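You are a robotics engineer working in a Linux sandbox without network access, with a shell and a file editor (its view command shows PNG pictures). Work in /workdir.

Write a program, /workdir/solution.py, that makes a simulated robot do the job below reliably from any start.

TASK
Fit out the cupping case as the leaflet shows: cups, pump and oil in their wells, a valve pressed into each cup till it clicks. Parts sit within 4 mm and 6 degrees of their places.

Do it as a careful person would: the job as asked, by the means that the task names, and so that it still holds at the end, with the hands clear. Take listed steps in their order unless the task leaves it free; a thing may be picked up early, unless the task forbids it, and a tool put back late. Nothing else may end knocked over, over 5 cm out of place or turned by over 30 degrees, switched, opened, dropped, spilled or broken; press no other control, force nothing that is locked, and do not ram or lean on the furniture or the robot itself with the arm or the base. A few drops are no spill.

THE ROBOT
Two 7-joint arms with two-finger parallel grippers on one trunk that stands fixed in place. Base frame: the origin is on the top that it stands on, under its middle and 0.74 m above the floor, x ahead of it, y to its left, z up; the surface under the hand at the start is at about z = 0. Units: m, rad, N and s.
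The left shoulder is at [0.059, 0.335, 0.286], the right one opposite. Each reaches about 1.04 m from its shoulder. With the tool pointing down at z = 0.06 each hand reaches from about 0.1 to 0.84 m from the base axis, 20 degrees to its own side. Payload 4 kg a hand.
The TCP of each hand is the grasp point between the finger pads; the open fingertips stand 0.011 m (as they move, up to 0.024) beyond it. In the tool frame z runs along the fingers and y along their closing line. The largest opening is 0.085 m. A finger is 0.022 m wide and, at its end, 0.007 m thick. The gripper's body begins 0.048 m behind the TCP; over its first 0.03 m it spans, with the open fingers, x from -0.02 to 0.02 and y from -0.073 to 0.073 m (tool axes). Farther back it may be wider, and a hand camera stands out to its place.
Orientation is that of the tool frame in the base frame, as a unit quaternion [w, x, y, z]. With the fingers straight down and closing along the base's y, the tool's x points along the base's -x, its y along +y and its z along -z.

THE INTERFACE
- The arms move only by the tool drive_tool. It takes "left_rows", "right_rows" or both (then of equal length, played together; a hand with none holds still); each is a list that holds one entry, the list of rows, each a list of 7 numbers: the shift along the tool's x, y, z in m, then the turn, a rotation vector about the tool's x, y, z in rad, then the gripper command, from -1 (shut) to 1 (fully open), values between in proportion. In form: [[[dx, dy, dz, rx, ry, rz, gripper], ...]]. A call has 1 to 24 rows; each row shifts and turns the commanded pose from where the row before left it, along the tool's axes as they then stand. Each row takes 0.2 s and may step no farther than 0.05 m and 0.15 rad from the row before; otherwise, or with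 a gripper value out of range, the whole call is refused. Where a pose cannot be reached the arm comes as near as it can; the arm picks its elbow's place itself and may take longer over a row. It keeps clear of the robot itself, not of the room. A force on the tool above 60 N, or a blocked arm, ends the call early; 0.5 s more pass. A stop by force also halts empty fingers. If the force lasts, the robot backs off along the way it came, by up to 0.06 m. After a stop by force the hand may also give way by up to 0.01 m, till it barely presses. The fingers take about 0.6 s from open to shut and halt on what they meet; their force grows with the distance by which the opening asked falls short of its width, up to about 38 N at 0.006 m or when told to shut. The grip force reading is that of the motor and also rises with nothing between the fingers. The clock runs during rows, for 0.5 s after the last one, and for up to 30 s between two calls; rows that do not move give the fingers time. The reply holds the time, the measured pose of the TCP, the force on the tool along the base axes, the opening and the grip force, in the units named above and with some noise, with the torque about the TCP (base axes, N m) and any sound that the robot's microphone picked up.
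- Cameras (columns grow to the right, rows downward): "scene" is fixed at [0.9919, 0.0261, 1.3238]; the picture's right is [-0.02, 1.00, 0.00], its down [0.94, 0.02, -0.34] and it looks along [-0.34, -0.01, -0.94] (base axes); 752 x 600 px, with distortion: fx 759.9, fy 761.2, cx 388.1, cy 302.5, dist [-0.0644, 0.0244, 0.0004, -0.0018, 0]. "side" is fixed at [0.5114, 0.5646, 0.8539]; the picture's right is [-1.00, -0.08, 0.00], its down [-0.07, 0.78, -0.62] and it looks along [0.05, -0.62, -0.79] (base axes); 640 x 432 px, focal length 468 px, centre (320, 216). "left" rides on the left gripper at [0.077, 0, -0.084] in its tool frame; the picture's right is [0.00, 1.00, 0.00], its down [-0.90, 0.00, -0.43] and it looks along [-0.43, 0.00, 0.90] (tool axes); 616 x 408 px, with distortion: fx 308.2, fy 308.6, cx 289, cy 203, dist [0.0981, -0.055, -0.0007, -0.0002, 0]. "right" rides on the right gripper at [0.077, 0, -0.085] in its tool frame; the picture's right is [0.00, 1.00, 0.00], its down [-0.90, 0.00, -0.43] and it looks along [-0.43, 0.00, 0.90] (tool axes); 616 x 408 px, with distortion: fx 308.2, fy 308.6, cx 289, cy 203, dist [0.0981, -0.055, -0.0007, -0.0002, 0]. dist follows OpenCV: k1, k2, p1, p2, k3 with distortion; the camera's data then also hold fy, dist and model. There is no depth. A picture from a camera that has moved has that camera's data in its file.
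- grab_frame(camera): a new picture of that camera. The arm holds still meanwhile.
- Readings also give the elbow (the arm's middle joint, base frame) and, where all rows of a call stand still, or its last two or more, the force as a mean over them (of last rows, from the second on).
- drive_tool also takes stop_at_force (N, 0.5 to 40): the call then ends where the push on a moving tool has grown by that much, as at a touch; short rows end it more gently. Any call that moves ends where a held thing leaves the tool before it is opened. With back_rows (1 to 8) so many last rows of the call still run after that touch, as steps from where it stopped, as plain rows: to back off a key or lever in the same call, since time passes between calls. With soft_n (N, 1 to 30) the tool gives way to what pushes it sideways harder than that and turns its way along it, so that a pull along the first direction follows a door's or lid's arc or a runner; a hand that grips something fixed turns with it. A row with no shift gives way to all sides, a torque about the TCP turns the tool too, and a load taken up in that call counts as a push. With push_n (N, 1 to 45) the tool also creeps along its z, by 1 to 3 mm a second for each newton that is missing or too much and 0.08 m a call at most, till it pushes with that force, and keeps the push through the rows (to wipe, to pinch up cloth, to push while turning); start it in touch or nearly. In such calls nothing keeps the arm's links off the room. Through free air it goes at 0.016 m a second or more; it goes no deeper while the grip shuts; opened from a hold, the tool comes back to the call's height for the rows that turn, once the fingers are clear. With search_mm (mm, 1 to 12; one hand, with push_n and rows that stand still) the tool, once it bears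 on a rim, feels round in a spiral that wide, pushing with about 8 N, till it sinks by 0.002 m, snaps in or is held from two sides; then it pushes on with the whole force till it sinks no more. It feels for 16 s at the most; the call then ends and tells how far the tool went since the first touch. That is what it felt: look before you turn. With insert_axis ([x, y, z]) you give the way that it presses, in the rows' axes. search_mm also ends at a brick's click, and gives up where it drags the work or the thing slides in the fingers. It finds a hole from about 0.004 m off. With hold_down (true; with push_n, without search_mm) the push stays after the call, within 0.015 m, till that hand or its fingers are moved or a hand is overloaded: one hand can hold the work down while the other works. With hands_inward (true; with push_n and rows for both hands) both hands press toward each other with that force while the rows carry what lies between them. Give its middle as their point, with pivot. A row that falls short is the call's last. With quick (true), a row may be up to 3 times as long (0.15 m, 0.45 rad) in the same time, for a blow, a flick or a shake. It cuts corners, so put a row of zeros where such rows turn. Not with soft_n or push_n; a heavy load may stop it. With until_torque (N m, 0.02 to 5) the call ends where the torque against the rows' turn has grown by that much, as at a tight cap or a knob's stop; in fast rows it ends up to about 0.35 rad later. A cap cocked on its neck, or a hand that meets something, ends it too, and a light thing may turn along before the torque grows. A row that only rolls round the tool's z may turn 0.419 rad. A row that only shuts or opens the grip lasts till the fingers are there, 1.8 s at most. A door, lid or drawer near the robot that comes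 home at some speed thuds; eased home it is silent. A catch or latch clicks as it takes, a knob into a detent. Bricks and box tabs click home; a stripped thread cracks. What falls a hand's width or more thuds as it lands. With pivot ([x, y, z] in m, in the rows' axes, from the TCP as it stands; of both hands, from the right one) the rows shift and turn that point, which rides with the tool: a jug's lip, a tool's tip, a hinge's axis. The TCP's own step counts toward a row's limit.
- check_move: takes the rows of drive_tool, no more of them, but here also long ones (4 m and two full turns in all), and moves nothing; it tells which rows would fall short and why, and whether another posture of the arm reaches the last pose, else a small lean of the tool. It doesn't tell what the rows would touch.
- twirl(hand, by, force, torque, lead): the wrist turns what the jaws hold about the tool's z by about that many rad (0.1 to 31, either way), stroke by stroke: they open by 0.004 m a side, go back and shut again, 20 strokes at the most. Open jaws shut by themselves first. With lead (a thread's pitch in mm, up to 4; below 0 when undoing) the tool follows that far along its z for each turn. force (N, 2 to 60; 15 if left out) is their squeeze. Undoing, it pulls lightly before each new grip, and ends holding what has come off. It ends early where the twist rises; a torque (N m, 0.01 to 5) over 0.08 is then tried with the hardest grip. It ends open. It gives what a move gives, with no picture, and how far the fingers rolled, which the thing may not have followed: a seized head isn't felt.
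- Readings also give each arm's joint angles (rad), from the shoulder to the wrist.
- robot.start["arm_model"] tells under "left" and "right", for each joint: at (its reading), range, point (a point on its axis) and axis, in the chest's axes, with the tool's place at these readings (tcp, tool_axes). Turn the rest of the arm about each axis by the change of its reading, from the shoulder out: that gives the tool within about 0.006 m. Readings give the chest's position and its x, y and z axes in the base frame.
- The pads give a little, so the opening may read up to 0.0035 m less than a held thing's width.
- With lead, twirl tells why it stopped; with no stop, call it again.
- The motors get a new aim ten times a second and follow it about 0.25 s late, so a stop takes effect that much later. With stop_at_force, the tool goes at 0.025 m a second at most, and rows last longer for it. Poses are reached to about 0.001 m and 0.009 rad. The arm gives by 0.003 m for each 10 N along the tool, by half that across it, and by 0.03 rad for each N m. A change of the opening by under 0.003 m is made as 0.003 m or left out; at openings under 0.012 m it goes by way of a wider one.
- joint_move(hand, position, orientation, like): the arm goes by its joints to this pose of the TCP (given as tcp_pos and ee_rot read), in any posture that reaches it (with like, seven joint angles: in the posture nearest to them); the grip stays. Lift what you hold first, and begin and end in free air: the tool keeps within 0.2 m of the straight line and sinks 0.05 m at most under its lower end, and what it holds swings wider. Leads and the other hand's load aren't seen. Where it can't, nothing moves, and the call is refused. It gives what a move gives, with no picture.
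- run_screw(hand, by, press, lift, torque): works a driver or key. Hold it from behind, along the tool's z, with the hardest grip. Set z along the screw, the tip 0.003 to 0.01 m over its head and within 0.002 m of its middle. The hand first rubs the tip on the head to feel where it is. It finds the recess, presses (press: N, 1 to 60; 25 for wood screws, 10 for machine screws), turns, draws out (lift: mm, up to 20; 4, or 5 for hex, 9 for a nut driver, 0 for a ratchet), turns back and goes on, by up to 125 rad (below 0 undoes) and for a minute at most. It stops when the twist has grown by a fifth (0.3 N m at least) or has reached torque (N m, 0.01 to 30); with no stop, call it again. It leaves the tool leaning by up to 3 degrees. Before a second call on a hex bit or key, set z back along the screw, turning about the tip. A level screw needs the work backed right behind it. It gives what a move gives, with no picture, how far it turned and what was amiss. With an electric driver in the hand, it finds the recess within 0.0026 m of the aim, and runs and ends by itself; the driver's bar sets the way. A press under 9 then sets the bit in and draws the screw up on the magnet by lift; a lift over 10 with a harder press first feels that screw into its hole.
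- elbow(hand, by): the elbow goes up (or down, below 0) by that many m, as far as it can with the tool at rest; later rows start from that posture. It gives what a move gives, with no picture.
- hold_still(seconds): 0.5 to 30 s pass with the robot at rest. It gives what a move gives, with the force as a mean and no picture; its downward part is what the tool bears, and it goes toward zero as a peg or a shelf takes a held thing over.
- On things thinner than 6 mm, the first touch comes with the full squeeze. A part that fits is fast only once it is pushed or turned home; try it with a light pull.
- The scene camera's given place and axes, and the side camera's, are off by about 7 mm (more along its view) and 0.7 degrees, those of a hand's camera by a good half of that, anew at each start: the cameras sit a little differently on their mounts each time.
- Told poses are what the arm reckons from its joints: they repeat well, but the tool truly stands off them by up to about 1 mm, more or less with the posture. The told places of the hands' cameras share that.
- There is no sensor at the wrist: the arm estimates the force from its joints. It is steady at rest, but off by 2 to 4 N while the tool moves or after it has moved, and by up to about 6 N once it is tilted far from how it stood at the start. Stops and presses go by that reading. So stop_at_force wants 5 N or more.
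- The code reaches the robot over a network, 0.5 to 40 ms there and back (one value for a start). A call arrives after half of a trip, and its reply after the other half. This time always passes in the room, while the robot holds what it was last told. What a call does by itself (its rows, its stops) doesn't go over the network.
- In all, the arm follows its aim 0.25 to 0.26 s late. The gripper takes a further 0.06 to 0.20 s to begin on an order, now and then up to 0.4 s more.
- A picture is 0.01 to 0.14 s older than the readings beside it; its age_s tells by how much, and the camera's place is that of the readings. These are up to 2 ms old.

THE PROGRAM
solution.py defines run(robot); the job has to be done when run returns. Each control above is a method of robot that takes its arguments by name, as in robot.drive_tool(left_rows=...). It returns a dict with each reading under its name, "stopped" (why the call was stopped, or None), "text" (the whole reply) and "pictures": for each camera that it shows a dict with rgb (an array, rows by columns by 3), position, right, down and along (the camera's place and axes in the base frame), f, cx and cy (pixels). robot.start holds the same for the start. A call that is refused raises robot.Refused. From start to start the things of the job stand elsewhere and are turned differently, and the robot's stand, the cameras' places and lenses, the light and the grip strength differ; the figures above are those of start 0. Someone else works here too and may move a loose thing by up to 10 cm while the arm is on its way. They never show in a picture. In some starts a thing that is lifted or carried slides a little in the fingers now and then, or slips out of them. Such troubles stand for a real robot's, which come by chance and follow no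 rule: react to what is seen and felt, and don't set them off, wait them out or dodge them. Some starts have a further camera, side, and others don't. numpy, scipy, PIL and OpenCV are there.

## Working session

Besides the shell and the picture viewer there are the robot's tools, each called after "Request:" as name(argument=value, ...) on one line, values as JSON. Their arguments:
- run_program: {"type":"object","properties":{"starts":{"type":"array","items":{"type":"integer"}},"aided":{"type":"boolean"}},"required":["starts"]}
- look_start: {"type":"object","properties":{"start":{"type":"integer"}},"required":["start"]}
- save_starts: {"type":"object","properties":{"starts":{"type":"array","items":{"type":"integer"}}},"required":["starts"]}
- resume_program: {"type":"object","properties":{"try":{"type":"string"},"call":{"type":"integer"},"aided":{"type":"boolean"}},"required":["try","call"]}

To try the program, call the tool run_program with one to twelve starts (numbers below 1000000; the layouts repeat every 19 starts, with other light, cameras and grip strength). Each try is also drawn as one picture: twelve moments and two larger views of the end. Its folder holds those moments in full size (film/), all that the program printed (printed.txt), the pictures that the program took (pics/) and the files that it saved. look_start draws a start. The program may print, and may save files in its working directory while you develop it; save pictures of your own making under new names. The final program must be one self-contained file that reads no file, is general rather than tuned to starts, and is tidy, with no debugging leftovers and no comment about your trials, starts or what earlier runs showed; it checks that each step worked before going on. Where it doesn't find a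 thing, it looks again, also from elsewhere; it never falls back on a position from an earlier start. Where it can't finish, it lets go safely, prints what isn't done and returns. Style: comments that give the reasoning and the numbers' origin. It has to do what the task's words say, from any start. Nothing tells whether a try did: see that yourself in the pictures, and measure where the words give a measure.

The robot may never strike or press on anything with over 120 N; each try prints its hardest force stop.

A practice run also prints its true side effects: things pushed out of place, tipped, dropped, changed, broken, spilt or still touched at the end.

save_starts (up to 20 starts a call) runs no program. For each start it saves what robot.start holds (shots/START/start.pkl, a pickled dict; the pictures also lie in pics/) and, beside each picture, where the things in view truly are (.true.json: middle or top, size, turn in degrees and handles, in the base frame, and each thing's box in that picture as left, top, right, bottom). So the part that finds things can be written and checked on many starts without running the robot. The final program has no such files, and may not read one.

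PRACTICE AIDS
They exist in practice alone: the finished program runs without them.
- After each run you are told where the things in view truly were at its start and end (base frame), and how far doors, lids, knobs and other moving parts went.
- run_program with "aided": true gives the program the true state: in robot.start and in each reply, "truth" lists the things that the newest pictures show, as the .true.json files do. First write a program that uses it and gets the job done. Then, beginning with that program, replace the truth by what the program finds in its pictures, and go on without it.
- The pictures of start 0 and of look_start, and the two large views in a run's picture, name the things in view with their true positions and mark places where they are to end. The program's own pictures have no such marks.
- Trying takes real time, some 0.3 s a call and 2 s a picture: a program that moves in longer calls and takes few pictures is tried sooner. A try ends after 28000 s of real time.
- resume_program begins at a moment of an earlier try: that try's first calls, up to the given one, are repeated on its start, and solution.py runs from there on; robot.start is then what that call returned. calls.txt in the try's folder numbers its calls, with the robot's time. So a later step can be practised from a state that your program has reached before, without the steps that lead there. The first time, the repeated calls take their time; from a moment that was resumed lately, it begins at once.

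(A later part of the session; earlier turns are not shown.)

```bash
cd /workdir && cat src/70_job*
```

```text
# ----------------------------------------------------------------------------------------------
# The job
# ----------------------------------------------------------------------------------------------

class Job:
    # Where to aim on each further go at a well or a neck, along the tool's x and y: about one
    # play's width to each side.
    NUDGES = 0.0013 * np.array([(0, 0, 0), (0, 0, 0), (1, 0, 0), (-1, 0, 0), (0, 1, 0), (0, -1, 0)])

    def __init__(self, robot):
        self.robot = robot
        self.arms = [Arm(robot, "right"), Arm(robot, "left")]
        self.room = Room(self.arms)
        self.busy = None                # the one arm that is away from its rest
        self.scene_mount = np.zeros(6)
        self.grip = self.origin = None  # how the part in hand is held, and where it was taken

    # ---- Looking ----

    def use(self, arm):
        if self.busy not in (None, arm) and not self.go(self.busy, self.busy.rest()):
            raise Trouble(f"the {self.busy.name} arm finds no way to its rest")
        self.busy = arm

    def go(self, arm, stance, *beyond):
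        """Move to a stance, unless there is no way to it and on to those beyond; tell which."""
        self.use(arm)
        if arm.load is None and arm.asked < arm.WIDEST:
            arm.grip(arm.WIDEST)
        way = self.room.route(arm, stance)
        if way is None or not arm.can_follow(way + list(beyond)):
            note("barred", arm.name, stance.pos, stance.heading - arm.azimuth(stance.pos), stance.pitch, way is None)
            return False
        arm.move(*way)
        return True

    def scene(self):
        self.use(None)
        return View(self.robot.grab_frame(camera="scene")["pictures"]["scene"], mount=self.scene_mount)

    def look_from(self, arm, stance):
        if stance is None or not self.go(arm, stance):
            raise Trouble(f"the {arm.name} arm finds no place to look from")
        return arm.look()

    def sweep(self):
        """Views of the table: the scene camera's, then the hands' from above everything."""
        yield self.scene()
        for arm in self.arms:
            for reach, azimuth in ((0.35, 0.2), (0.35, -0.5), (0.35, -1.2), (0.55, -0.8), (0.55, -0.3), (0.55, 0.2)):
                azimuth *= arm.side
                if self.go(arm, Stance(arm.shoulder + reach * level(azimuth), azimuth).at_height(HIGH)):
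                    yield arm.look()

    def locate(self, find, name, *views):
        """The best that a finder makes of these views, or of more if they leave some doubt."""
        pose, best = None, -1.0
        for view in itertools.chain(views, self.sweep()):
            pose, best = max((pose, best), find(view), key=lambda result: result[1])
            note("locate", name, best, pose.pos)
            if best > 0.6:
                break
        if best < 0.5:
            raise Trouble(f"the {name} is not to be seen")
        return pose

    def prepare(self):
        """Find the case, the leaflet and the parts. The empty case serves as the pattern on which
        each camera is set right."""
        room = self.room
        for arm in self.arms:
            arm.unfold()
        scene = self.scene()
        room.case = from_afar = self.locate(find_case, "case", scene)

        def align_scene():
            if apart(room.case.pos, from_afar.pos) < 0.04:   # else it was moved meanwhile
                self.scene_mount[:3] = room.case.pos - from_afar.pos
                scene.remount(self.scene_mount)

        for arm in self.arms[::-1]:
            views = [self.look_from(arm, room.vantage(arm, room.case.pos, HIGH))]
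            room.case = self.locate(find_case, "case", views[0])
            if room.leaflet is None:
                align_scene()
                room.leaflet = self.locate(find_leaflet, "leaflet", scene, views[0])
            if leaflet_gaps(room.leaflet, room.case.apply([seat.pose.pos for seat in SEATS])).min() < 0.01:
                raise Trouble("the leaflet stands over the case")
            for height, twist, aside in ((0.2, -1.6, 0.06), (0.13, -0.5, -0.06), (0.2, 0.5, 0.06), (0.15, 1.6, -0.06)):
                views.append(self.look_from(arm, room.vantage(arm, room.case.apply((aside, 0, 0)), height, twist)))
            arm.mount, room.case, share = calibrate(views, room.case)
            if share < 0.7:
                raise Trouble(f"the {arm.name} camera's pictures of the case don't agree")
        align_scene()
        room.update(scene)

    def seek(self, kind):
        """Look until a loose part of this kind is known. From afar one cup can pass for another,
        so the others are looked at first."""
        room = self.room

        def views():
            yield self.scene()
            for part in [part for part in room.loose if part.kind in CUPS and kind in CUPS]:
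                arm = min(self.arms, key=lambda arm: apart(arm.shoulder, part.pose.pos))
                yield self.look_from(arm, room.vantage(arm, part.pose.pos, 0.16))
            yield from self.sweep()

        more = views()
        while not any(part.kind is kind for part in room.loose):
            view = next(more, None)
            if view is None:
                raise Trouble(f"no {kind.name} is to be seen")
            note("SEEK", kind.name)
            room.update(view)

    # ---- Taking ----

    def approach(self, seat):
        """Bring an arm over a part for this seat, and see that the part is still there."""
        room, kind = self.room, seat.kind
        for _ in range(40):
            self.seek(kind)
            part = choose_part(room, self.arms, seat)
            grip, stance = choose_grip(room, self.arms, self.busy, part, seat)
            arm = grip.arm
            if not self.go(arm, stance.at_height(LOOK_HEIGHT), stance):
                arm.barred.append(stance)
                continue
            tag("look")
            view = arm.look()
            room.loose.remove(part)
            room.update(view)
            for seen in room.loose:
                if seen.kind is kind and apart(seen.pose.pos, part.pose.pos) < 0.02 and seen.pose.axis @ part.pose.axis > 0.97:
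                    stance = grip.best(room, seen.pose, room.parts(), False, arm.stance.heading)[1]
                    if stance and arm.can_follow([stance.at_height(LOOK_HEIGHT), stance]):
                        return seen, grip, stance, view
                    arm.barred += [stance] if stance else []
            note("again after look")
        raise Trouble(f"the {kind.name} can't be got at")

    def take(self, seat):
        room, kind = self.room, seat.kind
        part, grip, stance, first = self.approach(seat)
        arm = grip.arm
        room.loose.remove(part)     # if this fails, the next look tells where it is
        others = [body for other in room.parts() if other.kind not in CUPS for body in other.bodies()]

        def measure(*views):
            pose = fit_part([view.without(others) for view in views], part)
            if pose is None or apart(pose.pos, part.pose.pos) > 0.005:
                raise Trouble(f"the {kind.name} is no longer under the hand")
            part.pose = pose
            return grip.stance(pose, stance.heading)

        note("grip", arm.name, grip.pitch, grip.offset, "twist", stance.heading - arm.azimuth(stance.pos))
        arm.grip(2 * (kind.radius + grip.ROOM))
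        above = stance.shifted(((kind.radius if kind is PUMP else kind.top) - kind.tips + 0.012) * UP)
        arm.move(above.at_height(max(LOOK_HEIGHT, above.pos[2])), above)
        tag("above")
        if arm.feel(measure(first, arm.look())):
            raise Trouble(f"the fingers met something on their way down to the {kind.name}")
        tag("around")
        arm.move(measure(first, arm.look()))
        arm.grip(kind.width - kind.squeeze)
        held = arm.pose.inverse() @ part.pose
        held.pos[1] = 0.0   # the fingers centre it
        arm.load = Part(kind, held)
        note("gripped", arm.opening, arm.grip_force)
        if not arm.holding():
            raise Trouble(f"the fingers did not close on the {kind.name}")
        self.grip, self.origin = grip, part.pose
        if kind in CUPS and abs(part.pose.pos[2] - TRAY_TOP) < 0.002:
            room.spots.append(Pose((*part.pose.pos[:2], TRAY_TOP)))
        arm.move(arm.stance.shifted(0.03 * UP), step=0.015)

    # ---- Setting down ----

    def aim(self, goal, heading):
        """The stance that brings the held part to the goal, however it lies in the fingers. A valve
        is pushed by the fingertips, which set it along the tool, so only its tip is aimed."""
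        kind, held = self.grip.kind, self.grip.arm.load.pose
        x, y, z = held.axis
        if kind is PUMP:
            stance = Stance(goal.pos, heading + np.arctan(y / x), np.arctan(z / x))
        else:
            stance = Stance(goal.pos, heading, self.grip.pitch if kind is VALVE else np.arctan2(x, -z))
        return stance.shifted(-stance.pose.rot @ held.pos)

    def hover(self, goal, height):
        """Bring the held part over a goal; give the tool's heading there."""
        room, arm = self.room, self.grip.arm
        for _ in range(25):
            stance = self.grip.best(room, goal, room.parts(), True, arm.stance.heading)[1]
            if stance is None:
                break
            target = self.aim(goal, stance.heading)
            if self.go(arm, target.shifted(height * UP), target):
                return stance.heading
            arm.barred.append(stance)
        raise Trouble(f"the {self.grip.kind.name}'s place is out of reach")

    def line_up(self, seat, height):
        """Hover over a seat and measure the part and the seat in one picture, so that errors of
        the camera and of the arm cancel. Gives the stance at which the part is home."""
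        room, arm, kind = self.room, self.grip.arm, seat.kind
        for _ in range(3):
            expected = room.case @ seat.pose
            heading = self.hover(expected, height)
            tag("over")
            view = arm.look()
            arm.load.pose = fit_held(view, arm.load)
            held = Part(kind, arm.pose @ arm.load.pose)
            case = fit_case(view, room.case, room.parts() + [held])
            if case is None:
                note("CASE LOST")
                self.refind_case(arm)
                continue
            room.case, goal = case, case @ seat.pose
            if kind is VALVE:
                cup = room.in_case(room.placed[SEATS[SEATS.index(seat) - len(CUP_WELLS)]])
                opaque = [body for part in room.parts() + [held] if part.kind not in CUPS for body in part.bodies()]
                foot = fit_part([view.without(opaque)], cup, "seated")
                if foot is None:
                    raise Trouble("the valve's cup is not in its well")
                goal = Pose(foot.apply((0, 0, cup.kind.top - STEM)))
            if apart(goal.pos, expected.pos) < 0.006:
                return self.aim(goal, self.grip.headings(goal)[0] if kind is PUMP else heading)
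        raise Trouble("the case is not where it was seen")

    def refind_case(self, arm):
        """Look for the case from above, in case it has been moved."""
        room = self.room
        view = self.look_from(arm, room.vantage(arm, room.case.pos, HIGH))
        if arm.load:
            view = view.without(Part(arm.load.kind, arm.pose @ arm.load.pose).bodies())
        case, sure = find_case(view)
        if sure > 0.4:
            room.case = fit_case(view, case, [Part(part.kind, case @ part.pose) for part in room.placed.values()]) or room.case

    def lower(self, arm, target):
        """Lower the held part till it bears; tell whether it got down. The pump is let go 3.5 mm
        early, where the fingertips reach the foam."""
        last = 0.0035 if arm.load.kind is PUMP else -0.0015
        touched = arm.feel(target.shifted(last * UP), 0.003)
        note("lowered", touched, (arm.pose.pos - target.pos) * 1e3, arm.force)
        return arm.pose.pos[2] - target.pos[2] < max(last, 0) + 0.003

    def press(self, arm, target):
        """Push a valve down its cup's neck; tell whether it clicked.

        The arm gives 0.7 mm for each newton, and outward by 0.3 of that, so the aim leads it
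        inward; it also yields to side forces. The click comes at 10 to 30 N and may leave the
        valve askew; a push of 30 N with the fingertips on its shoulder then sets it straight.
        """
        arm.sounds.clear()
        idle, inward, yielded = arm.force, -level(arm.azimuth(target.pos)), np.zeros(3)
        touch = None
        for depth in np.arange(-0.005, 0.046, 0.005):
            give = max(0.0, arm.pose.pos[2] - arm.stance.pos[2]) + 0.003 * (depth > -0.004)
            arm.follow([target.shifted(-depth * UP + 0.3 * give * inward + yielded)], 0.0025)
            push, height = arm.force - idle, arm.pose.pos[2] - target.pos[2]
            note("  press %.1f F%s" % (height * 1e3, push.round(0)), arm.sounds, _vinfo(arm))
            if touch is None and push[2] > 2.5:
                touch = push[2], height
            # A stem in the neck sinks by at least 0.15 mm a newton, one on the rim not at all.
            on_rim = touch and push[2] > touch[0] + 11 and touch[1] - height < 0.0007
            if push[2] > 30 if arm.sounds else push[2] > 46 or on_rim:
                break
            yielded += 0.0003 * push * (1, 1, 0)
        arm.follow([Stance(arm.pose.pos, target.heading, target.pitch).shifted(0.001 * UP)], 0.008)
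        return bool(arm.sounds)

    def let_go(self, arm):
        """Open the fingers just clear of the part and rise."""
        if arm.load:
            arm.grip(max(arm.opening, 2 * arm.load.kind.radius) + 2 * Grip.EASE)
            arm.load = None
        arm.move(arm.stance.at_height(max(LOOK_HEIGHT, min(arm.stance.pos[2] + 0.03, HIGH))), step=0.02)
        arm.grip(arm.WIDEST)

    def set_down(self, pose):
        """Stand the held part at a free place."""
        arm = self.grip.arm
        heading = self.hover(pose, 0.025)
        tag("relay")
        arm.load.pose = fit_held(arm.look(), arm.load)
        target = self.aim(pose, heading)
        arm.move(target.shifted(0.008 * UP))
        self.lower(arm, target)
        self.room.loose.append(Part(arm.load.kind, pose))
        self.let_go(arm)

    def put(self, seat):
        arm, kind = self.grip.arm, seat.kind
        rim = STEM if kind is VALVE else FOAM_TOP - WELL_FLOOR
        for nudge in self.NUDGES:
            target = self.line_up(seat, rim + 0.012)
            target = target.shifted(target.pose.rot @ nudge)
            arm.move(target.shifted((rim + 0.003) * UP))
            if (self.press if kind is VALVE else self.lower)(arm, target):
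                self.let_go(arm)
                self.room.placed[seat] = Part(kind, seat.pose)
                tag("placed")
                self.inspect(arm.look(), [seat])
                return
            note("NOT IN")
            arm.move(target.shifted((rim + 0.012) * UP), step=0.01)
        raise Trouble(f"the {kind.name} does not go home")

    def inspect(self, view, seats):
        room = self.room
        case = fit_case(view, room.case, room.parts())
        for seat in seats:
            part = Part(seat.kind, (case or room.case) @ seat.pose)
            opaque = [body for other in room.parts() if other.kind not in CUPS and apart(other.pose.pos, part.pose.pos) > 0.008 for body in other.bodies()]
            pose = fit_part([view.without(opaque)], part, "seated")
            note("inspect", seat.kind.name, case is not None, None if pose is None else (pose.pos - part.pose.pos) * 1e3)
            note_placed(room, seat)

    def recover(self):
        """Get the hand empty and clear. A part that is still held goes back where it was taken."""
        arm = self.busy
        if arm is None:
            return
        tag("trouble")
        arm.look()
        if arm.load and arm.holding():
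            arm.move(arm.stance.shifted(0.03 * UP), step=0.015)
            self.set_down(self.origin)
        self.let_go(arm)
        self.room.update(arm.look())

    def run(self):
        self.prepare()
        for seat in SEATS:
            for _ in range(5):
                try:
                    note("==", SEATS.index(seat), seat.kind.name)
                    self.take(seat)
                    if self.grip.relay:
                        note("RELAY")
                        self.set_down(self.grip.relay)
                        continue
                    self.put(seat)
                    break
                except Trouble as trouble:
                    note("TROUBLE", trouble)
                    self.recover()
            else:
                raise Trouble(f"the {seat.kind.name} is not in its place")
        tag("end")
        self.scene()


def run(robot):
    try:
        Job(robot).run()
    except Trouble as trouble:
        print("Not done:", trouble)
```

```bash
cd /workdir && cat src/50_arm* src/60_plan*
```

```text
# ----------------------------------------------------------------------------------------------
# The arms
# ----------------------------------------------------------------------------------------------

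class Trouble(Exception):
    """A step did not go as planned."""


class Stance:
    """A pose of the tool with a level closing line. The heading is that of the camera's side and
    is not wrapped, so it tells which way round the wrist is wound; pitch raises that side."""

    def __init__(self, pos, heading, pitch=0.0):
        self.pos, self.heading, self.pitch = np.array(pos, float), heading, pitch

    @property
    def pose(self):
        x = np.cos(self.pitch) * level(self.heading) + np.sin(self.pitch) * UP
        y = level(self.heading - np.pi / 2)
        return Pose(self.pos, np.column_stack([x, y, np.cross(x, y)]))

    def shifted(self, shift):
        return Stance(self.pos + shift, self.heading, self.pitch)

    def at_height(self, z):
        return self.shifted((z - self.pos[2]) * UP)

    def toward(self, other, share):
        return Stance(self.pos + share * (other.pos - self.pos),
                      self.heading + share * (other.heading - self.heading),
                      self.pitch + share * (other.pitch - self.pitch))


def box_points(low, high, step):
    """Points on the faces of a box."""
    axes = [np.linspace(a, b, int(np.ceil((b - a) / step)) + 1) for a, b in zip(low, high)]
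    points = np.stack(np.meshgrid(*axes), -1).reshape(-1, 3)
    return points[((points == low) | (points == high)).any(1)]


# Palm and wrist, the camera's bracket and the boxes on either side, in the tool's frame.
HAND_BODY = np.vstack([box_points(low, high, 0.015) for low, high in (
    ((-0.020, -0.045, -0.078), (0.020, 0.045, -0.048)), ((-0.046, -0.046, -0.300), (0.046, 0.046, -0.078)),
    ((0.046, -0.030, -0.115), (0.100, 0.030, -0.066)), ((-0.072, -0.030, -0.125), (-0.046, 0.030, -0.068)),
    ((0.046, -0.048, -0.210), (0.090, 0.048, -0.130)))])


def hand_points(opening):
    """Points on the hand in the tool's frame. A finger thickens from its tip to its knuckle."""
    gap, tip = opening / 2, finger_tip(opening)
    stations = (0.0, 0.018, 0.045, 0.058, 0.085)
    outer = (gap + 0.0075, gap + 0.014, gap + 0.032, max(gap + 0.032, 0.05), max(gap + 0.032, 0.062))
    half_width = (0.011, 0.0135, 0.0195, 0.0195, 0.0195)
    back, across, out = (a.ravel() for a in np.meshgrid(
        np.linspace(0, 0.085, 18), np.linspace(-1, 1, 5), np.linspace(0, 1, 4)))
    finger = np.c_[across * np.interp(back, stations, half_width),
                   gap + out * (np.interp(back, stations, outer) - gap), tip - back]
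    return np.vstack([finger, finger * (1, -1, 1), HAND_BODY])


class Arm:
    UPPER, FORE, HAND = 0.4208, 0.3143, 0.309  # shoulder to elbow to wrist to TCP (arm model)
    WIDEST = 0.085
    STEP, TWIST = 0.035, 0.135                 # per row, safely inside the limits of drive_tool
    TOUCH = 6.0                                # N; the force reading alone wanders by up to 4

    def __init__(self, robot, name):
        self.robot, self.name = robot, name
        self.side = 1 if name == "left" else -1
        joints = robot.start["arm_model"][name]["point"]
        self.shoulder = robot.start["chest position"] + np.array([*joints[0][:2], joints[1][2]])
        self.mount = np.zeros(6)
        self.asked = self.WIDEST
        self.load = None    # the Part in the fingers, in the tool's frame
        self.sounds = []
        self.barred = []    # stances that the robot has said it can't get to
        self.read(robot.start)
        self.adopt()

    def read(self, reply):
        w, x, y, z = reply[self.name + "_ee_rot"]
        self.pose = Pose(reply[self.name + "_tcp_pos"], Rotation.from_quat((x, y, z, w)).as_matrix())
        self.force = np.array(reply[self.name + "_force"])
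        self.opening = reply[self.name + "_opening"]
        self.grip_force = reply[self.name + "_grasp_force"]
        self.joints = reply[self.name + "_joint angles"]
        self.elbow = np.array(reply[self.name + "_elbow"])
        if reply.get("heard"):
            self.sounds.append(str(reply["heard"]))

    def adopt(self):
        """Count further rows from the measured pose. (Rows chain from the commanded one, which
        the robot doesn't tell; so it is kept here.)"""
        self.command = self.pose
        wound = self.azimuth(self.pose.pos) - self.side * self.joints[6]
        heading = wound + wrap(bearing(self.pose.rot[:, 1]) + np.pi / 2 - wound)
        self.stance = Stance(self.pose.pos, heading, np.arcsin(self.pose.rot[2, 0]))

    def azimuth(self, pos):
        return bearing(pos - self.shoulder)

    def strain(self, stance):
        """0 for an easy stance, rising toward the joints' limits, infinite close to them.
        The elbow is taken to stand straight up, as it must to clear the leaflet."""
        if any(apart(stance.pos, other.pos) < 0.015 and abs(stance.heading - other.heading) < 0.15
               and abs(stance.pitch - other.pitch) < 0.05 for other in self.barred):
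            return np.inf
        pose = stance.pose
        reach = pose.pos - self.HAND * pose.axis - self.shoulder
        length, azimuth = np.linalg.norm(reach), bearing(reach)
        if not 0.258 < length < 0.722:   # the elbow folds to 0.243 and stretches to 0.735
            return np.inf
        lift = np.arcsin(reach[2] / length) + np.arccos(
            (self.UPPER ** 2 + length ** 2 - self.FORE ** 2) / (2 * self.UPPER * length))
        forearm = unit(reach - self.UPPER * (np.cos(lift) * level(azimuth) + np.sin(lift) * UP))
        hinge = unit(np.cross(forearm, pose.axis))
        bend = np.arccos(forearm @ pose.axis)
        roll = np.arccos(np.clip(hinge @ level(azimuth + np.pi / 2), -1, 1))
        wound = stance.heading - azimuth
        twist = wound + wrap(np.arctan2(np.cross(hinge, pose.rot[:, 1]) @ pose.axis, -hinge @ pose.rot[:, 1]) - wound)
        # Each measure with the value from which it counts and the one that it may not reach.
        shares = [(value - easy) / (limit - easy) for value, easy, limit in (
            (length, 0.62, 0.722), (length, 0.30, 0.258), (bend, 1.7, 1.98), (bend, 0.4, 0.15),
            (roll, 0.5, 1.3), (abs(twist), 1.2, 2.6), (abs(azimuth), 1.6, 2.0))]
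        return np.inf if max(shares) >= 1 else float(np.sum(np.maximum(shares, 0) ** 2))

    def rows(self, stances):
        """The rows that lead from the commanded pose through these stances, with the grip as asked."""
        poses = [self.command] + [stance.pose for stance in stances]
        steps = [a.inverse() @ b for a, b in zip(poses, poses[1:])]
        return [[*step.pos.tolist(), *Rotation.from_matrix(step.rot).as_rotvec().tolist(),
                 2 * self.asked / self.WIDEST - 1] for step in steps]

    def can_follow(self, stances):
        """Ask the robot, which keeps wider of its own body than this program's shapes tell."""
        some = [stances[int(k)] for k in np.linspace(0, len(stances) - 1, min(len(stances), 24)).round()]
        return "fall short" not in self.robot.check_move(**{self.name + "_rows": [self.rows(some)]})["text"]

    def drive(self, rows, **options):
        """Play up to 24 rows; tell whether they ran to their end."""
        reply = self.robot.drive_tool(**{self.name + "_rows": [rows]}, **options)
        self.read(reply)
        return not reply["stopped"] and not any("out of reach" in key for key in reply)

    def follow(self, stances, step=STEP, **options):
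        """Go through these stances in straight lines; tell whether the tool got to the last."""
        way, last = [], self.stance
        for stance in stances:
            count = int(np.ceil(max(np.linalg.norm(stance.pos - last.pos) / step, 1e-6,
                                    np.hypot(stance.heading - last.heading, stance.pitch - last.pitch) / self.TWIST)))
            way += [last.toward(stance, (k + 1) / count) for k in range(count)]
            last = stance
        for first in range(0, len(way), 24):
            batch = way[first:first + 24]
            if not self.drive(self.rows(batch), **options):
                self.adopt()
                return False
            self.command, self.stance = batch[-1].pose, batch[-1]
        return True

    def move(self, *stances, step=STEP):
        """A move through free air, on which nothing should happen."""
        arrived = self.follow(stances, step)
        if self.load and not self.holding():
            raise Trouble(f"the {self.load.kind.name} slipped from the fingers")
        if not arrived:
            raise Trouble(f"the {self.name} arm was stopped on its way")
        # The arm misses each aim by up to 1 mm at random, so only a quarter of the miss is put
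        # down to an error in the pose that the rows are counted from.
        miss = self.command.inverse() @ self.pose
        self.command = self.command @ Pose(miss.pos / 4, turn(Rotation.from_matrix(miss.rot).as_rotvec() / 4))

    def feel(self, stance, step=0.005):
        """Go slowly toward a stance and stop at a touch; tell whether there was one."""
        return not self.follow([stance], step, stop_at_force=self.TOUCH)

    def grip(self, opening):
        self.asked = float(np.clip(opening, 0, self.WIDEST))
        self.drive([[0.0] * 6 + [2 * self.asked / self.WIDEST - 1]] * 2)

    def holding(self):
        """A part keeps the fingers near its own width, and they press on it."""
        return abs(self.opening - self.load.kind.width) < 0.0035 and self.grip_force > 7

    def look(self):
        picture = self.robot.grab_frame(camera=self.name)["pictures"][self.name]
        return View(picture, self.pose, self.opening, self.mount)

    def rest(self):
        """Out to its own side and high, where it hides nothing and is in nobody's way."""
        azimuth = 0.55 * self.side
        return Stance(self.shoulder * (1, 1, 0) + 0.40 * level(azimuth) + 0.38 * UP, azimuth)

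    def unfold(self):
        """From the start posture, which may have the shoulder flipped over and the wrist wound up,
        go to rest with the elbow straight up. A joint move may sink by 0.05 m, so it begins well
        above the leaflet."""
        rest = self.rest()
        self.follow([self.stance.at_height(rest.pos[2])])
        x, y, z, w = Rotation.from_matrix(rest.pose.rot).as_quat()
        try:
            self.read(self.robot.joint_move(hand=self.name, position=rest.pos.tolist(), orientation=[w, x, y, z],
                                            like=[-0.55, 0.2, 0.0, 1.45, 0.0, 1.5, 0.0]))
            self.adopt()
        except self.robot.Refused:
            self.move(rest)
            self.read(self.robot.elbow(hand=self.name, by=0.2))
# ----------------------------------------------------------------------------------------------
# Choosing how to hold a part and which way to carry it
# ----------------------------------------------------------------------------------------------

# Heights of the TCP at which the fingertips clear the tallest part, a valve on its cup, and at
# which they clear the leaflet.
LOOK_HEIGHT, HIGH = 0.125, 0.32


class Room:
    """What the hands have to keep clear of."""

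    def __init__(self, arms):
        self.case = self.leaflet = None
        self.loose = []     # Parts outside the case, in the base frame
        self.spots = []     # Poses on a tray from which cups were taken: flat, and now free
        self.placed = {}    # for each filled seat the Part in it, in the case's frame
        # The posts under the two shoulders and the one under the robot's middle.
        self.posts = [arm.shoulder for arm in arms] + [np.array([0.0, 0.0, 1.0])]

    def in_case(self, part):
        return Part(part.kind, self.case @ part.pose)

    def parts(self):
        return self.loose + [self.in_case(part) for part in self.placed.values()]

    def update(self, view):
        """Take the loose parts from a view, and keep those that it could not have shown."""
        posts = [np.vstack([circle((*post[:2], z), 0.052, 12)[0] for z in np.linspace(0, min(post[2], 0.3), 7)])
                 for post in self.posts]
        view = view.without([self.case.apply(CASE_BODY), self.leaflet.apply(LEAFLET_BODY), *posts]
                            + [body for part in self.placed.values() for body in self.in_case(part).bodies()])
        found = find_parts(view)
        view = view.without(body for part in found for body in part.bodies())
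        hidden = [part for part in self.loose if view.sees(np.vstack(part.bodies())).mean() < 0.9
                  and all(apart(other.pose.pos, part.pose.pos) > other.kind.radius + part.kind.radius - 0.006
                          + 0.015 * (other.kind is part.kind) for other in found)]
        self.loose = found + hidden

    def clearance(self, points, parts, with_case=True):
        """The least distance of these points from anything. The leaflet's place is known less
        well than the rest, so it gets 1 cm more room."""
        low = points[points[:, 2] < 0.13]
        gaps = [leaflet_gaps(self.leaflet, points).min() - 0.01 if self.leaflet else 0.05]
        gaps += [corner_gap(np.hypot(*(points - post)[:, :2].T) - 0.05, points[:, 2] - post[2] - 0.05).min()
                 for post in self.posts if apart(post, points[0]) < 0.3]
        if len(low):
            gaps += [part.gaps(low).min() for part in parts if apart(part.pose.pos, low[0]) < 0.22]
            if with_case:
                gaps.append(case_gaps(self.case, low).min())
        return min(gaps)

    def route(self, arm, goal):
        """Stances that lead round the shoulder to the goal, no higher than it takes to be clear.
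        The arm may also stretch or draw in early or late, to get round a post."""
        start = arm.stance
        body = hand_points(max(arm.opening, arm.asked))
        if arm.load:
            body = np.vstack([body, np.vstack(arm.load.bodies())[::4], arm.load.pose.pos])
        first, last = (np.array([apart(s.pos, arm.shoulder), arm.azimuth(s.pos), s.pos[2], s.heading, s.pitch])
                       for s in (start, goal))
        share = np.linspace(0, 1, int(max(apart(start.pos, goal.pos) / 0.025, abs(last - first)[3:].max() / 0.13)) + 2)
        parts = self.parts()
        for floor, stretch in itertools.product(np.arange(min(first[2], last[2]), 0.385, 0.01),
                                                (share, share ** 3, 1 - (1 - share) ** 3)):
            way = [Stance(arm.shoulder + radius * level(azimuth), heading, pitch).at_height(max(z, floor))
                   for radius, azimuth, z, heading, pitch in first + np.c_[stretch, share, share, share, share] * (last - first)]
            if all(self.clearance(stance.pose.apply(body), parts) > 0.01 for stance in way):
                return way + [goal]
        return None

    def vantage(self, arm, point, height, twist=0.0):
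        """A stance from which the arm's camera looks at a point, as nearly over it as can be."""
        body, parts = hand_points(arm.WIDEST), self.parts()
        shifts = grid(*[np.linspace(-0.18, 0.18, 13)] * 2, [0.0])
        for shift in shifts[np.argsort(np.linalg.norm(shifts, axis=1))]:
            stance = Stance(point + shift, arm.azimuth(point + shift) + twist).at_height(height)
            if arm.strain(stance) < 0.8 and (height >= HIGH or self.clearance(stance.pose.apply(body), parts) > 0.02):
                return stance
        return None


class Grip:
    """A way to hold a part: with which arm and pitch, and for the pump how far off its middle and
    which way round."""
    ROOM = 0.007    # between each open finger and the part
    EASE = 0.003    # by how much each finger lets go

    def __init__(self, arm, kind, pitch, offset=0.0, flipped=False):
        self.arm, self.kind, self.pitch, self.offset, self.flipped = arm, kind, pitch, offset, flipped
        self.relay = None

    def headings(self, pose):
        """The headings at which a part at this pose can be held so."""
        azimuth = self.arm.azimuth(pose.pos)
        if self.kind is PUMP:
            return [azimuth + wrap(bearing(pose.axis) + np.pi * self.flipped - azimuth)]
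        return azimuth + np.linspace(-2.4, 2.4, 25)

    def stance(self, pose, heading):
        """The tool's stance round a part at this pose. Pitched, the fingertips' low corner keeps
        its height and the part is taken nearer to it, so that the pads cover as much of it."""
        stance = Stance(pose.pos, heading, self.pitch)
        toward_low = min(0.005, 0.012 * abs(self.pitch))
        on_tips = np.array([-np.sign(self.pitch) * toward_low, 0.0, finger_tip(self.kind.width)])
        height = self.kind.tips + (0.011 - toward_low) * abs(np.sin(self.pitch))
        return stance.shifted(height * UP + self.offset * pose.axis - stance.pose.rot @ on_tips)

    def best(self, room, pose, parts, placing, usual=None):
        """The cheapest stance round a part at this pose, and its cost."""
        body = hand_points(2 * (self.kind.radius + (self.EASE if placing else self.ROOM)))
        wide = body if placing else hand_points(self.arm.WIDEST)
        parts = [part for part in parts if apart(part.pose.pos, pose.pos) > 0.008]  # not a valve's own cup
        options = []
        for heading in self.headings(pose):
            stance = self.stance(pose, heading)
            strain = max(self.arm.strain(stance), self.arm.strain(stance.at_height(LOOK_HEIGHT)))
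            options.append((strain + (0 if usual is None else 0.1 * abs(heading - usual)), stance))
        least, chosen = np.inf, None
        for cost, stance in sorted(options, key=lambda option: option[0]):
            if cost >= least:
                break
            gap = min(room.clearance(stance.pose.apply(body), parts, with_case=not placing),
                      room.clearance(stance.at_height(LOOK_HEIGHT).pose.apply(wide), []) - 0.011)
            cost += 4 * max(0, 1 - gap / 0.014) ** 2 if gap > 0.001 else np.inf
            if cost < least:
                least, chosen = cost, stance
        return least, chosen


def grips(arms, kind):
    """The ways to hold a kind of part, each with its cost, plain ones first."""
    if kind is PUMP:
        ways = [(3 * abs(pitch) + 20 * abs(offset), Grip(arm, kind, pitch, offset, flipped))
                for arm in arms for pitch in (0.0, 0.13, -0.13) for offset in (0.0, 0.012, -0.012, -0.025)
                for flipped in (False, True)]
    else:
        ways = [(3 * abs(pitch), Grip(arm, kind, pitch))
                for arm in arms for pitch in (0.0, 0.12, 0.24, 0.36, -0.12, -0.24, -0.36, -0.46)]
    return sorted(ways, key=lambda way: way[0])


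def choose_grip(room, arms, busy, part, seat):
    """The grip that best suits both taking the part and seating it, and the stance for taking it.
    If none suits both, it is one for bringing the part to a free spot (its relay), to be taken
    anew there. A valve is pressed only with upright fingers. Changing arms costs a little, so
    that one arm does a run of parts."""
    others = [other for other in room.parts() if other is not part]
    goal = room.case @ seat.pose
    spots = [Pose(spot.pos + part.kind.radius * UP * (part.kind is PUMP), goal.rot) for spot in room.spots
             if all(other.gaps(spot.pos[None] + 0.01 * UP)[0] > 0.04 for other in room.parts())]
    for relay in [None] + sorted(spots, key=lambda spot: apart(spot.pos, goal.pos)):
        least, chosen = np.inf, None
        for cost, grip in grips(arms, part.kind):
            cost += 0.5 * (grip.arm is not busy)
            if cost < least and (relay or part.kind is not VALVE or grip.pitch == 0):
                taking, stance = grip.best(room, part.pose, others, False)
                if cost + taking < least:
                    cost += taking + grip.best(room, relay or goal, others, True)[0]
                    if cost < least:
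                        least, chosen, grip.relay = cost, (grip, stance), relay
        if chosen:
            return chosen
    raise Trouble(f"no arm can take the {part.kind.name} to its place")


def choose_part(room, arms, seat):
    """The loose part for a seat. Parts and seats of a kind are paired so that each pair lies
    within one arm's easy reach."""
    def strain(arm, pos):
        return arm.strain(Stance(pos, arm.azimuth(pos)).at_height(0.1))

    parts = [part for part in room.loose if part.kind is seat.kind]
    later = [other for other in SEATS[SEATS.index(seat):] if other.kind is seat.kind and other not in room.placed]
    costs = [[min(9, *(strain(arm, part.pose.pos) + strain(arm, room.in_case(other).pose.pos) for arm in arms))
              for part in parts] for other in later[:len(parts)]]
    return parts[linear_sum_assignment(costs)[1][0]]
```

```bash
cd /workdir && cat src/20_view* src/40_find*
```

```text
# ----------------------------------------------------------------------------------------------
# Pictures and contour fitting
# ----------------------------------------------------------------------------------------------

DARK = 12.0  # added to pixel values, to keep the grain of the darkest ones down

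# Weights on the logarithms of red, green and blue.
LIGHT = np.array([1, 1, 1], np.float32) / 3
BLUE = np.array([-1, 0, 1], np.float32)
CYAN = np.array([-1, 0.5, 0.5], np.float32)
YELLOW = np.array([0.5, 0.5, -1], np.float32)
GREEN = np.array([-0.5, 1, -0.5], np.float32)
RED = np.array([1, -1, 0], np.float32)
ANY = np.zeros(3, np.float32)


def finger_blocks(opening):
    """Corner points (tool frame) of convex blocks that cover both fingers and their linkage."""
    gap, tip = opening / 2, finger_tip(opening)
    pad = [(0.011, gap, tip), (0.011, gap + 0.007, tip),
           (0.011, gap, tip - 0.038), (0.011, gap + 0.007, tip - 0.038)]
    link = [(0.011, gap + 0.006, tip - 0.004), (0.014, gap + 0.016, tip - 0.016),
            (0.014, gap + 0.004, tip - 0.040), (0.020, gap + 0.034, tip - 0.042),
            (0.020, min(gap + 0.004, 0.02), -0.055), (0.020, 0.075, -0.055)]
    return [np.array([(sx * x, sy * y, z) for x, y, z in block for sx in (-1, 1)])
            for block in (pad, link) for sy in (-1, 1)]


class View:
    """One picture with its camera. A hand's view also knows where that hand stood."""

    def __init__(self, picture, tool=None, opening=None, mount=np.zeros(6)):
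        self.rgb = np.asarray(picture["rgb"], np.float32)
        # In logarithms a colour step is the same in shade and light and under any colour cast.
        self.log = np.log(self.rgb + DARK)
        self.smoothed = {}
        self.focal = np.array([picture["f"], picture.get("fy", picture["f"])])
        self.centre = np.array([picture["cx"], picture["cy"]])
        self.dist = np.array(picture.get("dist", np.zeros(5)), float)
        axes = np.column_stack([picture["right"], picture["down"], picture["along"]])
        self.told = np.array(picture["position"], float), Rotation.from_matrix(axes).as_matrix()
        self.tool, self.opening = tool, opening
        self.remount(mount)
        self.find_free()

    def remount(self, mount):
        """Correct the told camera by a shift and a turn, both in the tool's axes."""
        axes = np.eye(3) if self.tool is None else self.tool.rot
        self.pos = self.told[0] + axes @ mount[:3]
        self.rot = turn(axes @ mount[3:]) @ self.told[1]

    def find_free(self):
        """Mark the pixels that the hand's own fingers leave free."""
        self.free = np.ones(self.rgb.shape[:2], np.uint8)
        if self.tool is not None:
            for block in finger_blocks(self.opening):
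                self.free[self.cover(self.tool.apply(block))] = 0
            self.free = cv2.erode(self.free, np.ones((5, 5), np.uint8))

    def flat(self, points):
        """Undistorted picture coordinates, in which straight lines stay straight."""
        local = (points - self.pos) @ self.rot
        return local[..., :2] / np.maximum(local[..., 2:], 1e-3)

    def project(self, points):
        xy = self.flat(points)
        x, y = xy[..., 0], xy[..., 1]
        k1, k2, p1, p2, k3 = self.dist
        r2 = np.minimum(x * x + y * y, 1.8)  # past the corners the polynomial would fold back
        gain = 1 + r2 * (k1 + r2 * (k2 + r2 * k3))
        bent = np.stack([x * gain + 2 * p1 * x * y + p2 * (r2 + 2 * x * x),
                         y * gain + 2 * p2 * x * y + p1 * (r2 + 2 * y * y)], -1)
        return np.clip(bent * self.focal + self.centre, -5000, 5000)

    def on_plane(self, pixels, z):
        """Where the rays through these pixels meet the level plane at height z."""
        matrix = np.array([[self.focal[0], 0, self.centre[0]], [0, self.focal[1], self.centre[1]], [0, 0, 1]])
        xy = cv2.undistortPoints(np.asarray(pixels, float).reshape(-1, 1, 2), matrix, self.dist)[:, 0]
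        rays = np.c_[xy, np.ones(len(xy))] @ self.rot.T
        return self.pos + rays * ((z - self.pos[2]) / np.minimum(rays[:, 2], -1e-3))[:, None]

    def cover(self, points):
        """Mask of the pixels inside the outline of the convex body with these corners."""
        hull = points[cv2.convexHull(self.flat(points).astype(np.float32), returnPoints=False)[:, 0]]
        share = np.linspace(0, 1, 12, endpoint=False)[None, :, None]
        border = hull[:, None] * (1 - share) + np.roll(hull, -1, 0)[:, None] * share
        mask = np.zeros(self.rgb.shape[:2], np.uint8)
        cv2.fillPoly(mask, [np.round(self.project(border.reshape(-1, 3))).astype(np.int32)], 1)
        return mask > 0

    def sample(self, image, pixels, how=cv2.INTER_LINEAR):
        """Values of an image at a 2-D array of pixel places; zero outside the picture."""
        pixels = pixels.astype(np.float32)
        return cv2.remap(image, pixels[..., 0], pixels[..., 1], how)

    def smooth(self, blur):
        if blur not in self.smoothed:
            self.smoothed[blur] = cv2.GaussianBlur(self.log, (0, 0), blur)
        return self.smoothed[blur]

    def free_at(self, pixels):
        return self.sample(self.free, pixels, cv2.INTER_NEAREST) > 0

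    def sees(self, points):
        """Which of these points fall on free pixels."""
        return self.free_at(self.project(points)[:, None])[:, 0]

    def without(self, bodies):
        """The same view, with the pixels of some convex bodies (each a set of points) no longer free."""
        view = copy.copy(self)
        hidden = np.zeros_like(self.free)
        for points in bodies:
            ahead = (points - self.pos) @ self.rot[:, 2] > 0.02
            if ahead.sum() > 2:
                hidden |= self.cover(points[ahead])
        view.free = self.free & ~cv2.dilate(hidden, np.ones((3, 3), np.uint8))
        return view


class Edges:
    """The edges that a model at some pose should show in a view.

    Each edge is a run of points in the model's frame, their directions, a point on its inner
    side, and the weights of the colour measure that is higher there. Without weights any change
    of colour counts. A step of 1 in a measure is just clear of the pictures' grain.
    """

    def __init__(self, view, pose, runs):
        points, directions, inner, weights = (
            np.vstack([np.broadcast_to(run[k], run[0].shape) for run in runs]) for k in range(4))
        world = pose.apply(points)
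        pixels = view.project(world)
        along = unit(view.project(world + 1e-4 * directions @ pose.rot.T) - pixels)
        normals = np.c_[along[:, 1], -along[:, 0]]
        normals *= np.sign(((pixels - view.project(pose.apply(inner))) * normals).sum(1))[:, None]
        self.view, self.points, self.pixels, self.along = view, points, pixels, along
        self.normals, self.weights = normals, weights.astype(np.float32)

    def strength(self, steps):
        """How clear the expected edges are, from colour steps with one column for each point."""
        return np.where(self.weights.any(1), (steps * self.weights).sum(-1), np.linalg.norm(steps, axis=-1) * 7)

    def rate(self, poses, blur):
        """For each pose, how much of the edges the picture shows within about blur pixels."""
        view, image = self.view, self.view.smooth(blur / 2)
        pixels = view.project(self.points @ np.array([pose.rot.T for pose in poses])
                              + np.array([pose.pos for pose in poses])[:, None])
        inside, outside = pixels - blur * self.normals, pixels + blur * self.normals
        seen = view.free_at(inside) & view.free_at(outside)
        strength = self.strength(view.sample(image, inside) - view.sample(image, outside))
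        # The rating saturates, so that many faint edges outweigh a few strong ones.
        return (seen * strength / (np.abs(strength) + 1.5)).sum(1) / np.sqrt(len(self.points) * (seen.sum(1) + 1))

    def measure(self, reach):
        """Move each point's pixel to the strongest edge within reach along its normal."""
        offsets = np.arange(-reach - 1.5, reach + 1.6, 0.5)
        lines = self.pixels + offsets[:, None, None] * self.normals
        colours = sum(self.view.sample(self.view.rgb, lines + k * self.along) for k in (-1, 0, 1)) / 3
        # One divisor for a whole line, since a logarithm would draw the edge to its dark side.
        strength = self.strength((colours[:-4] - colours[4:]) / (colours.mean(0) + DARK))
        best = strength[1:-1].argmax(0) + 1
        a, b, c = (strength[best + k, np.arange(len(best))] for k in (-1, 0, 1))
        between = np.clip(0.5 * (a - c) / np.minimum(a - 2 * b + c, -1e-6), -1, 1)
        self.pixels = self.pixels + (offsets[best + 2] + 0.5 * between)[:, None] * self.normals
        self.seen = self.view.free_at(lines).all(0)
        self.found = self.seen & (b >= np.maximum(a, c)) & (b > 0.6)
        return self

    def misses(self, pose):
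        """By how many pixels the model at this pose misses the edges that were found."""
        at = self.found
        return ((self.view.project(pose.apply(self.points[at])) - self.pixels[at]) * self.normals[at]).sum(1)


def search(view, model, arrange, options, blur):
    """Of these rows of parameters, the one for which a model best matches the edges in a view.
    model(view, pose) gives the model's Edges, and arrange(x) its pose for parameters x."""
    ratings = model(view, arrange(options.mean(0))).rate([arrange(x) for x in options], blur)
    return options[ratings.argmax()]


def rating(view, model, pose, blur=1.5):
    return model(view, pose).rate([pose], blur)[0]


def refine(views, model, arrange, spread, reaches, x=None):
    """Fit a model to the edges in some views, looking for them ever closer by (reaches, in pixels).
    The parameters are expected within about spread of zero. Gives them, how many points lie on an
    edge, and what share of those in sight that is."""
    x, spread = np.zeros(len(spread)) if x is None else x, np.array(spread)
    for reach in reaches:
        edges = [model(view, arrange(x)).measure(reach) for view in views]

        def misses(values):
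            pose = arrange(values)
            return np.concatenate([some.misses(pose) for some in edges])

        for _ in range(4):  # Gauss-Newton steps, in which far edges count for little
            now = misses(x)
            slopes = np.column_stack([(misses(x + step) - now) * 100 for step in np.diag(spread) / 100])
            weights = 1 / (1 + (now / (0.3 + reach / 6)) ** 2)
            prior = 0.3 + len(now) / 40  # neighbouring points err alike, so they don't count singly
            x = x - spread * np.linalg.solve(slopes.T * weights @ slopes + prior * np.eye(len(x)),
                                             slopes.T @ (weights * now) + prior * x / spread)
    hits = int((np.abs(misses(x)) < 1).sum())
    return x, hits, hits / (sum(some.seen.sum() for some in edges) + 1)


def outline(view, pose, kind):
    """Runs of points, 2 pixels apart, along the outlines that a part's pieces have in a view."""
    camera = pose.local(view.pos)[2]
    flats = [(view.flat(pose.apply(points)) * view.focal).astype(np.float32) for points in kind.pieces]
    pieces = list(zip(kind.pieces, kind.colours, flats, (cv2.convexHull(f, returnPoints=False)[:, 0] for f in flats)))
    runs = []
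    for k, (points, colour, flat, hull) in enumerate(pieces):
        ring = np.r_[hull, hull[0]]
        arc = np.r_[0, np.cumsum(np.linalg.norm(np.diff(flat[ring], axis=0), axis=1) + 1e-6)]
        at = np.linspace(0, arc[-1], int(np.clip(arc[-1] / 2, 12, 200)), endpoint=False)
        edge = np.searchsorted(arc, at, "right") - 1
        share = ((at - arc[edge]) / (arc[edge + 1] - arc[edge]))[:, None]
        a, b = ring[edge], ring[edge + 1]
        keep = np.ones(len(at), bool)
        for j, (_, other_colour, other, corners) in enumerate(pieces):
            # An outline doesn't show behind another piece, nor before one of its own colour.
            behind = camera > points[:, 2].max() if j > k else camera < points[:, 2].min()
            if j != k and (behind or np.array_equal(colour, other_colour)):
                keep &= inside_by(other[corners], flat[a] * (1 - share) + flat[b] * share) < -0.7
        runs.append(((points[a] * (1 - share) + points[b] * share)[keep], unit(points[b] - points[a])[keep],
                     points.mean(0), colour))
    return runs


def inside_by(corners, points):
    """How far points lie inside a convex polygon whose corners run as cv2.convexHull gives them."""
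    sides = unit(np.roll(corners, -1, 0) - corners)
    away = points[:, None] - corners
    return (sides[:, 0] * away[..., 1] - sides[:, 1] * away[..., 0]).min(1)


def circle(centre, radius, count):
    """Points and directions of a level circle, and its middle."""
    angle = np.linspace(0, 2 * np.pi, count, endpoint=False)
    out = np.c_[np.cos(angle), np.sin(angle), np.zeros(count)]
    return centre + radius * out, np.cross(UP, out), np.array(centre)


def rectangle(centre, half, spacing, margin):
    """The same for the sides of a level rectangle, short of its corners by a margin."""
    points, directions = [], []
    for k, sign in itertools.product((0, 1), (-1, 1)):
        along, out = np.eye(3)[1 - k], sign * np.eye(3)[k]
        ends = half[1 - k] - margin
        at = np.linspace(-ends, ends, int(2 * ends / spacing) + 1)[:, None]
        points.append(centre + half[k] * out + at * along)
        directions.append(np.tile(along, (len(at), 1)))
    return np.vstack(points), np.vstack(directions), np.array(centre)
# ----------------------------------------------------------------------------------------------
# Finding the case and the leaflet anywhere on the table
# ----------------------------------------------------------------------------------------------

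def blurred(view, colour, size):
    """One colour measure of a view, smoothed over about that size at the table's distance."""
    return cv2.GaussianBlur(view.log @ colour, (0, 0), size * view.focal[0] / view.pos[2])


def likeness(view, image, points, pattern, places):
    """For each place (x, y, yaw) of a pattern of points, its correlation with the picture.
    What is out of sight counts against the place only mildly."""
    result = []
    for some in np.array_split(places, len(places) // 2000 + 1):
        cos, sin = np.cos(some[:, 2:]), np.sin(some[:, 2:])
        x, y, z = points.T
        pixels = view.project(np.stack([some[:, :1] + cos * x - sin * y, some[:, 1:2] + sin * x + cos * y,
                                        np.broadcast_to(z, (len(some), len(z)))], -1))
        seen = view.sample(view.free, pixels, cv2.INTER_NEAREST) > 0
        count = seen.sum(1, keepdims=True) + 1e-6
        a, b = ((values - (values * seen).sum(1, keepdims=True) / count) * seen
                for values in (view.sample(image, pixels), pattern))
        floor = 0.03 ** 2 * count[:, 0]  # so that the grain of a plain surface doesn't correlate
        result.append((a * b).sum(1) / np.sqrt(((a * a).sum(1) + floor) * (b * b).sum(1) + 1e-9)
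                      * np.sqrt(seen.mean(1)))
    return np.concatenate(result)


def climb(rate, places, step):
    """From each of these places go uphill in ever smaller steps; give the best and its rating."""
    around = grid(*[(-1, 0, 1)] * 3) * step
    for scale in (1, 1, 0.5, 0.5, 0.25, 0.25, 0.12, 0.12, 0.06):
        options = places[:, None] + scale * around
        ratings = rate(options.reshape(-1, 3)).reshape(len(places), -1)
        places = options[np.arange(len(places)), ratings.argmax(1)]
    best = ratings.max(1).argmax()
    return Pose.flat(*places[best]), ratings[best].max()


def table_places(view, step, yaws):
    """Places within the arms' reach that a view shows."""
    xy = grid(np.arange(0.0, 0.9, step), np.arange(-0.7, 0.7, step))
    xy = xy[view.sees(np.c_[xy, np.zeros(len(xy))]) | view.sees(np.c_[xy, np.full(len(xy), 0.1)])]
    return np.c_[np.repeat(xy, len(yaws), 0), np.tile(yaws, len(xy))]


def well_depths(xy):
    """How far points of the case's top lie inside the nearest well or the slot."""
    wells = [kind.radius + PLAY - np.hypot(*(xy - (x, y)).T) for kind, x, y in CUP_WELLS + [OIL_WELL]]
    return np.max(wells + [(SLOT_HALF - np.abs(xy - SLOT)).min(1)], 0)


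def find_case(view):
    """The case's pose to about a centimetre, and how sure that is (0 to 1). The case is a bluish
    rectangle on the wood; its bluer wells tell which way round it lies."""
    edge = grid(np.linspace(-0.165, 0.165, 10), np.linspace(-0.13, 0.13, 8))
    edge_pattern = (np.abs(edge) < CASE_HALF).all(1).astype(float)
    top = grid(np.linspace(-0.132, 0.132, 29), np.linspace(-0.098, 0.098, 22))
    top_pattern = np.clip(well_depths(top) / 0.006, -1, 1)
    edge, top = np.c_[edge, np.full(len(edge), 0.011)], np.c_[top, np.full(len(top), 0.015)]
    coarse, fine = blurred(view, BLUE, 0.008), blurred(view, BLUE, 0.003)
    places = table_places(view, 0.02, np.arange(0, np.pi, np.pi / 15))
    places = places[np.argsort(-likeness(view, coarse, edge, edge_pattern, places))[:25]]
    return climb(lambda options: 0.3 * likeness(view, coarse, edge, edge_pattern, options)
                 + 0.7 * likeness(view, fine, top, top_pattern, options),
                 np.vstack([places, places + (0, 0, np.pi)]), (0.01, 0.01, 0.09))


def find_leaflet(view):
    """The leaflet's pose and how sure that is. It shows three rows of three drawings on white;
    the first and the last two are the darkest."""
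    across, up = grid(np.linspace(-0.2, 0.2, 19), np.linspace(0.04, 0.86, 12)).T
    drawings = zip(grid((0.72, 0.42, 0.155), (-0.133, 0.0, 0.133)), (2.2, 1, 1, 1, 1, 1, 1, 2.2, 2.2))
    pattern = -sum(shade * np.exp(-((across - y) / 0.046) ** 4 - ((up - z) / 0.095) ** 4) for (z, y), shade in drawings)
    points = np.c_[LEAFLET_HALF[0] - LEAFLET_RUN * up, across, LEAFLET_TOP * up]
    image = blurred(view, LIGHT, 0.006)
    places = table_places(view, 0.025, np.arange(0, 2 * np.pi, np.pi / 15))
    places = places[np.argsort(-likeness(view, image, points[::2], pattern[::2], places))[:30]]
    return climb(lambda options: likeness(view, image, points, pattern, options), places, (0.012, 0.012, 0.1))
```

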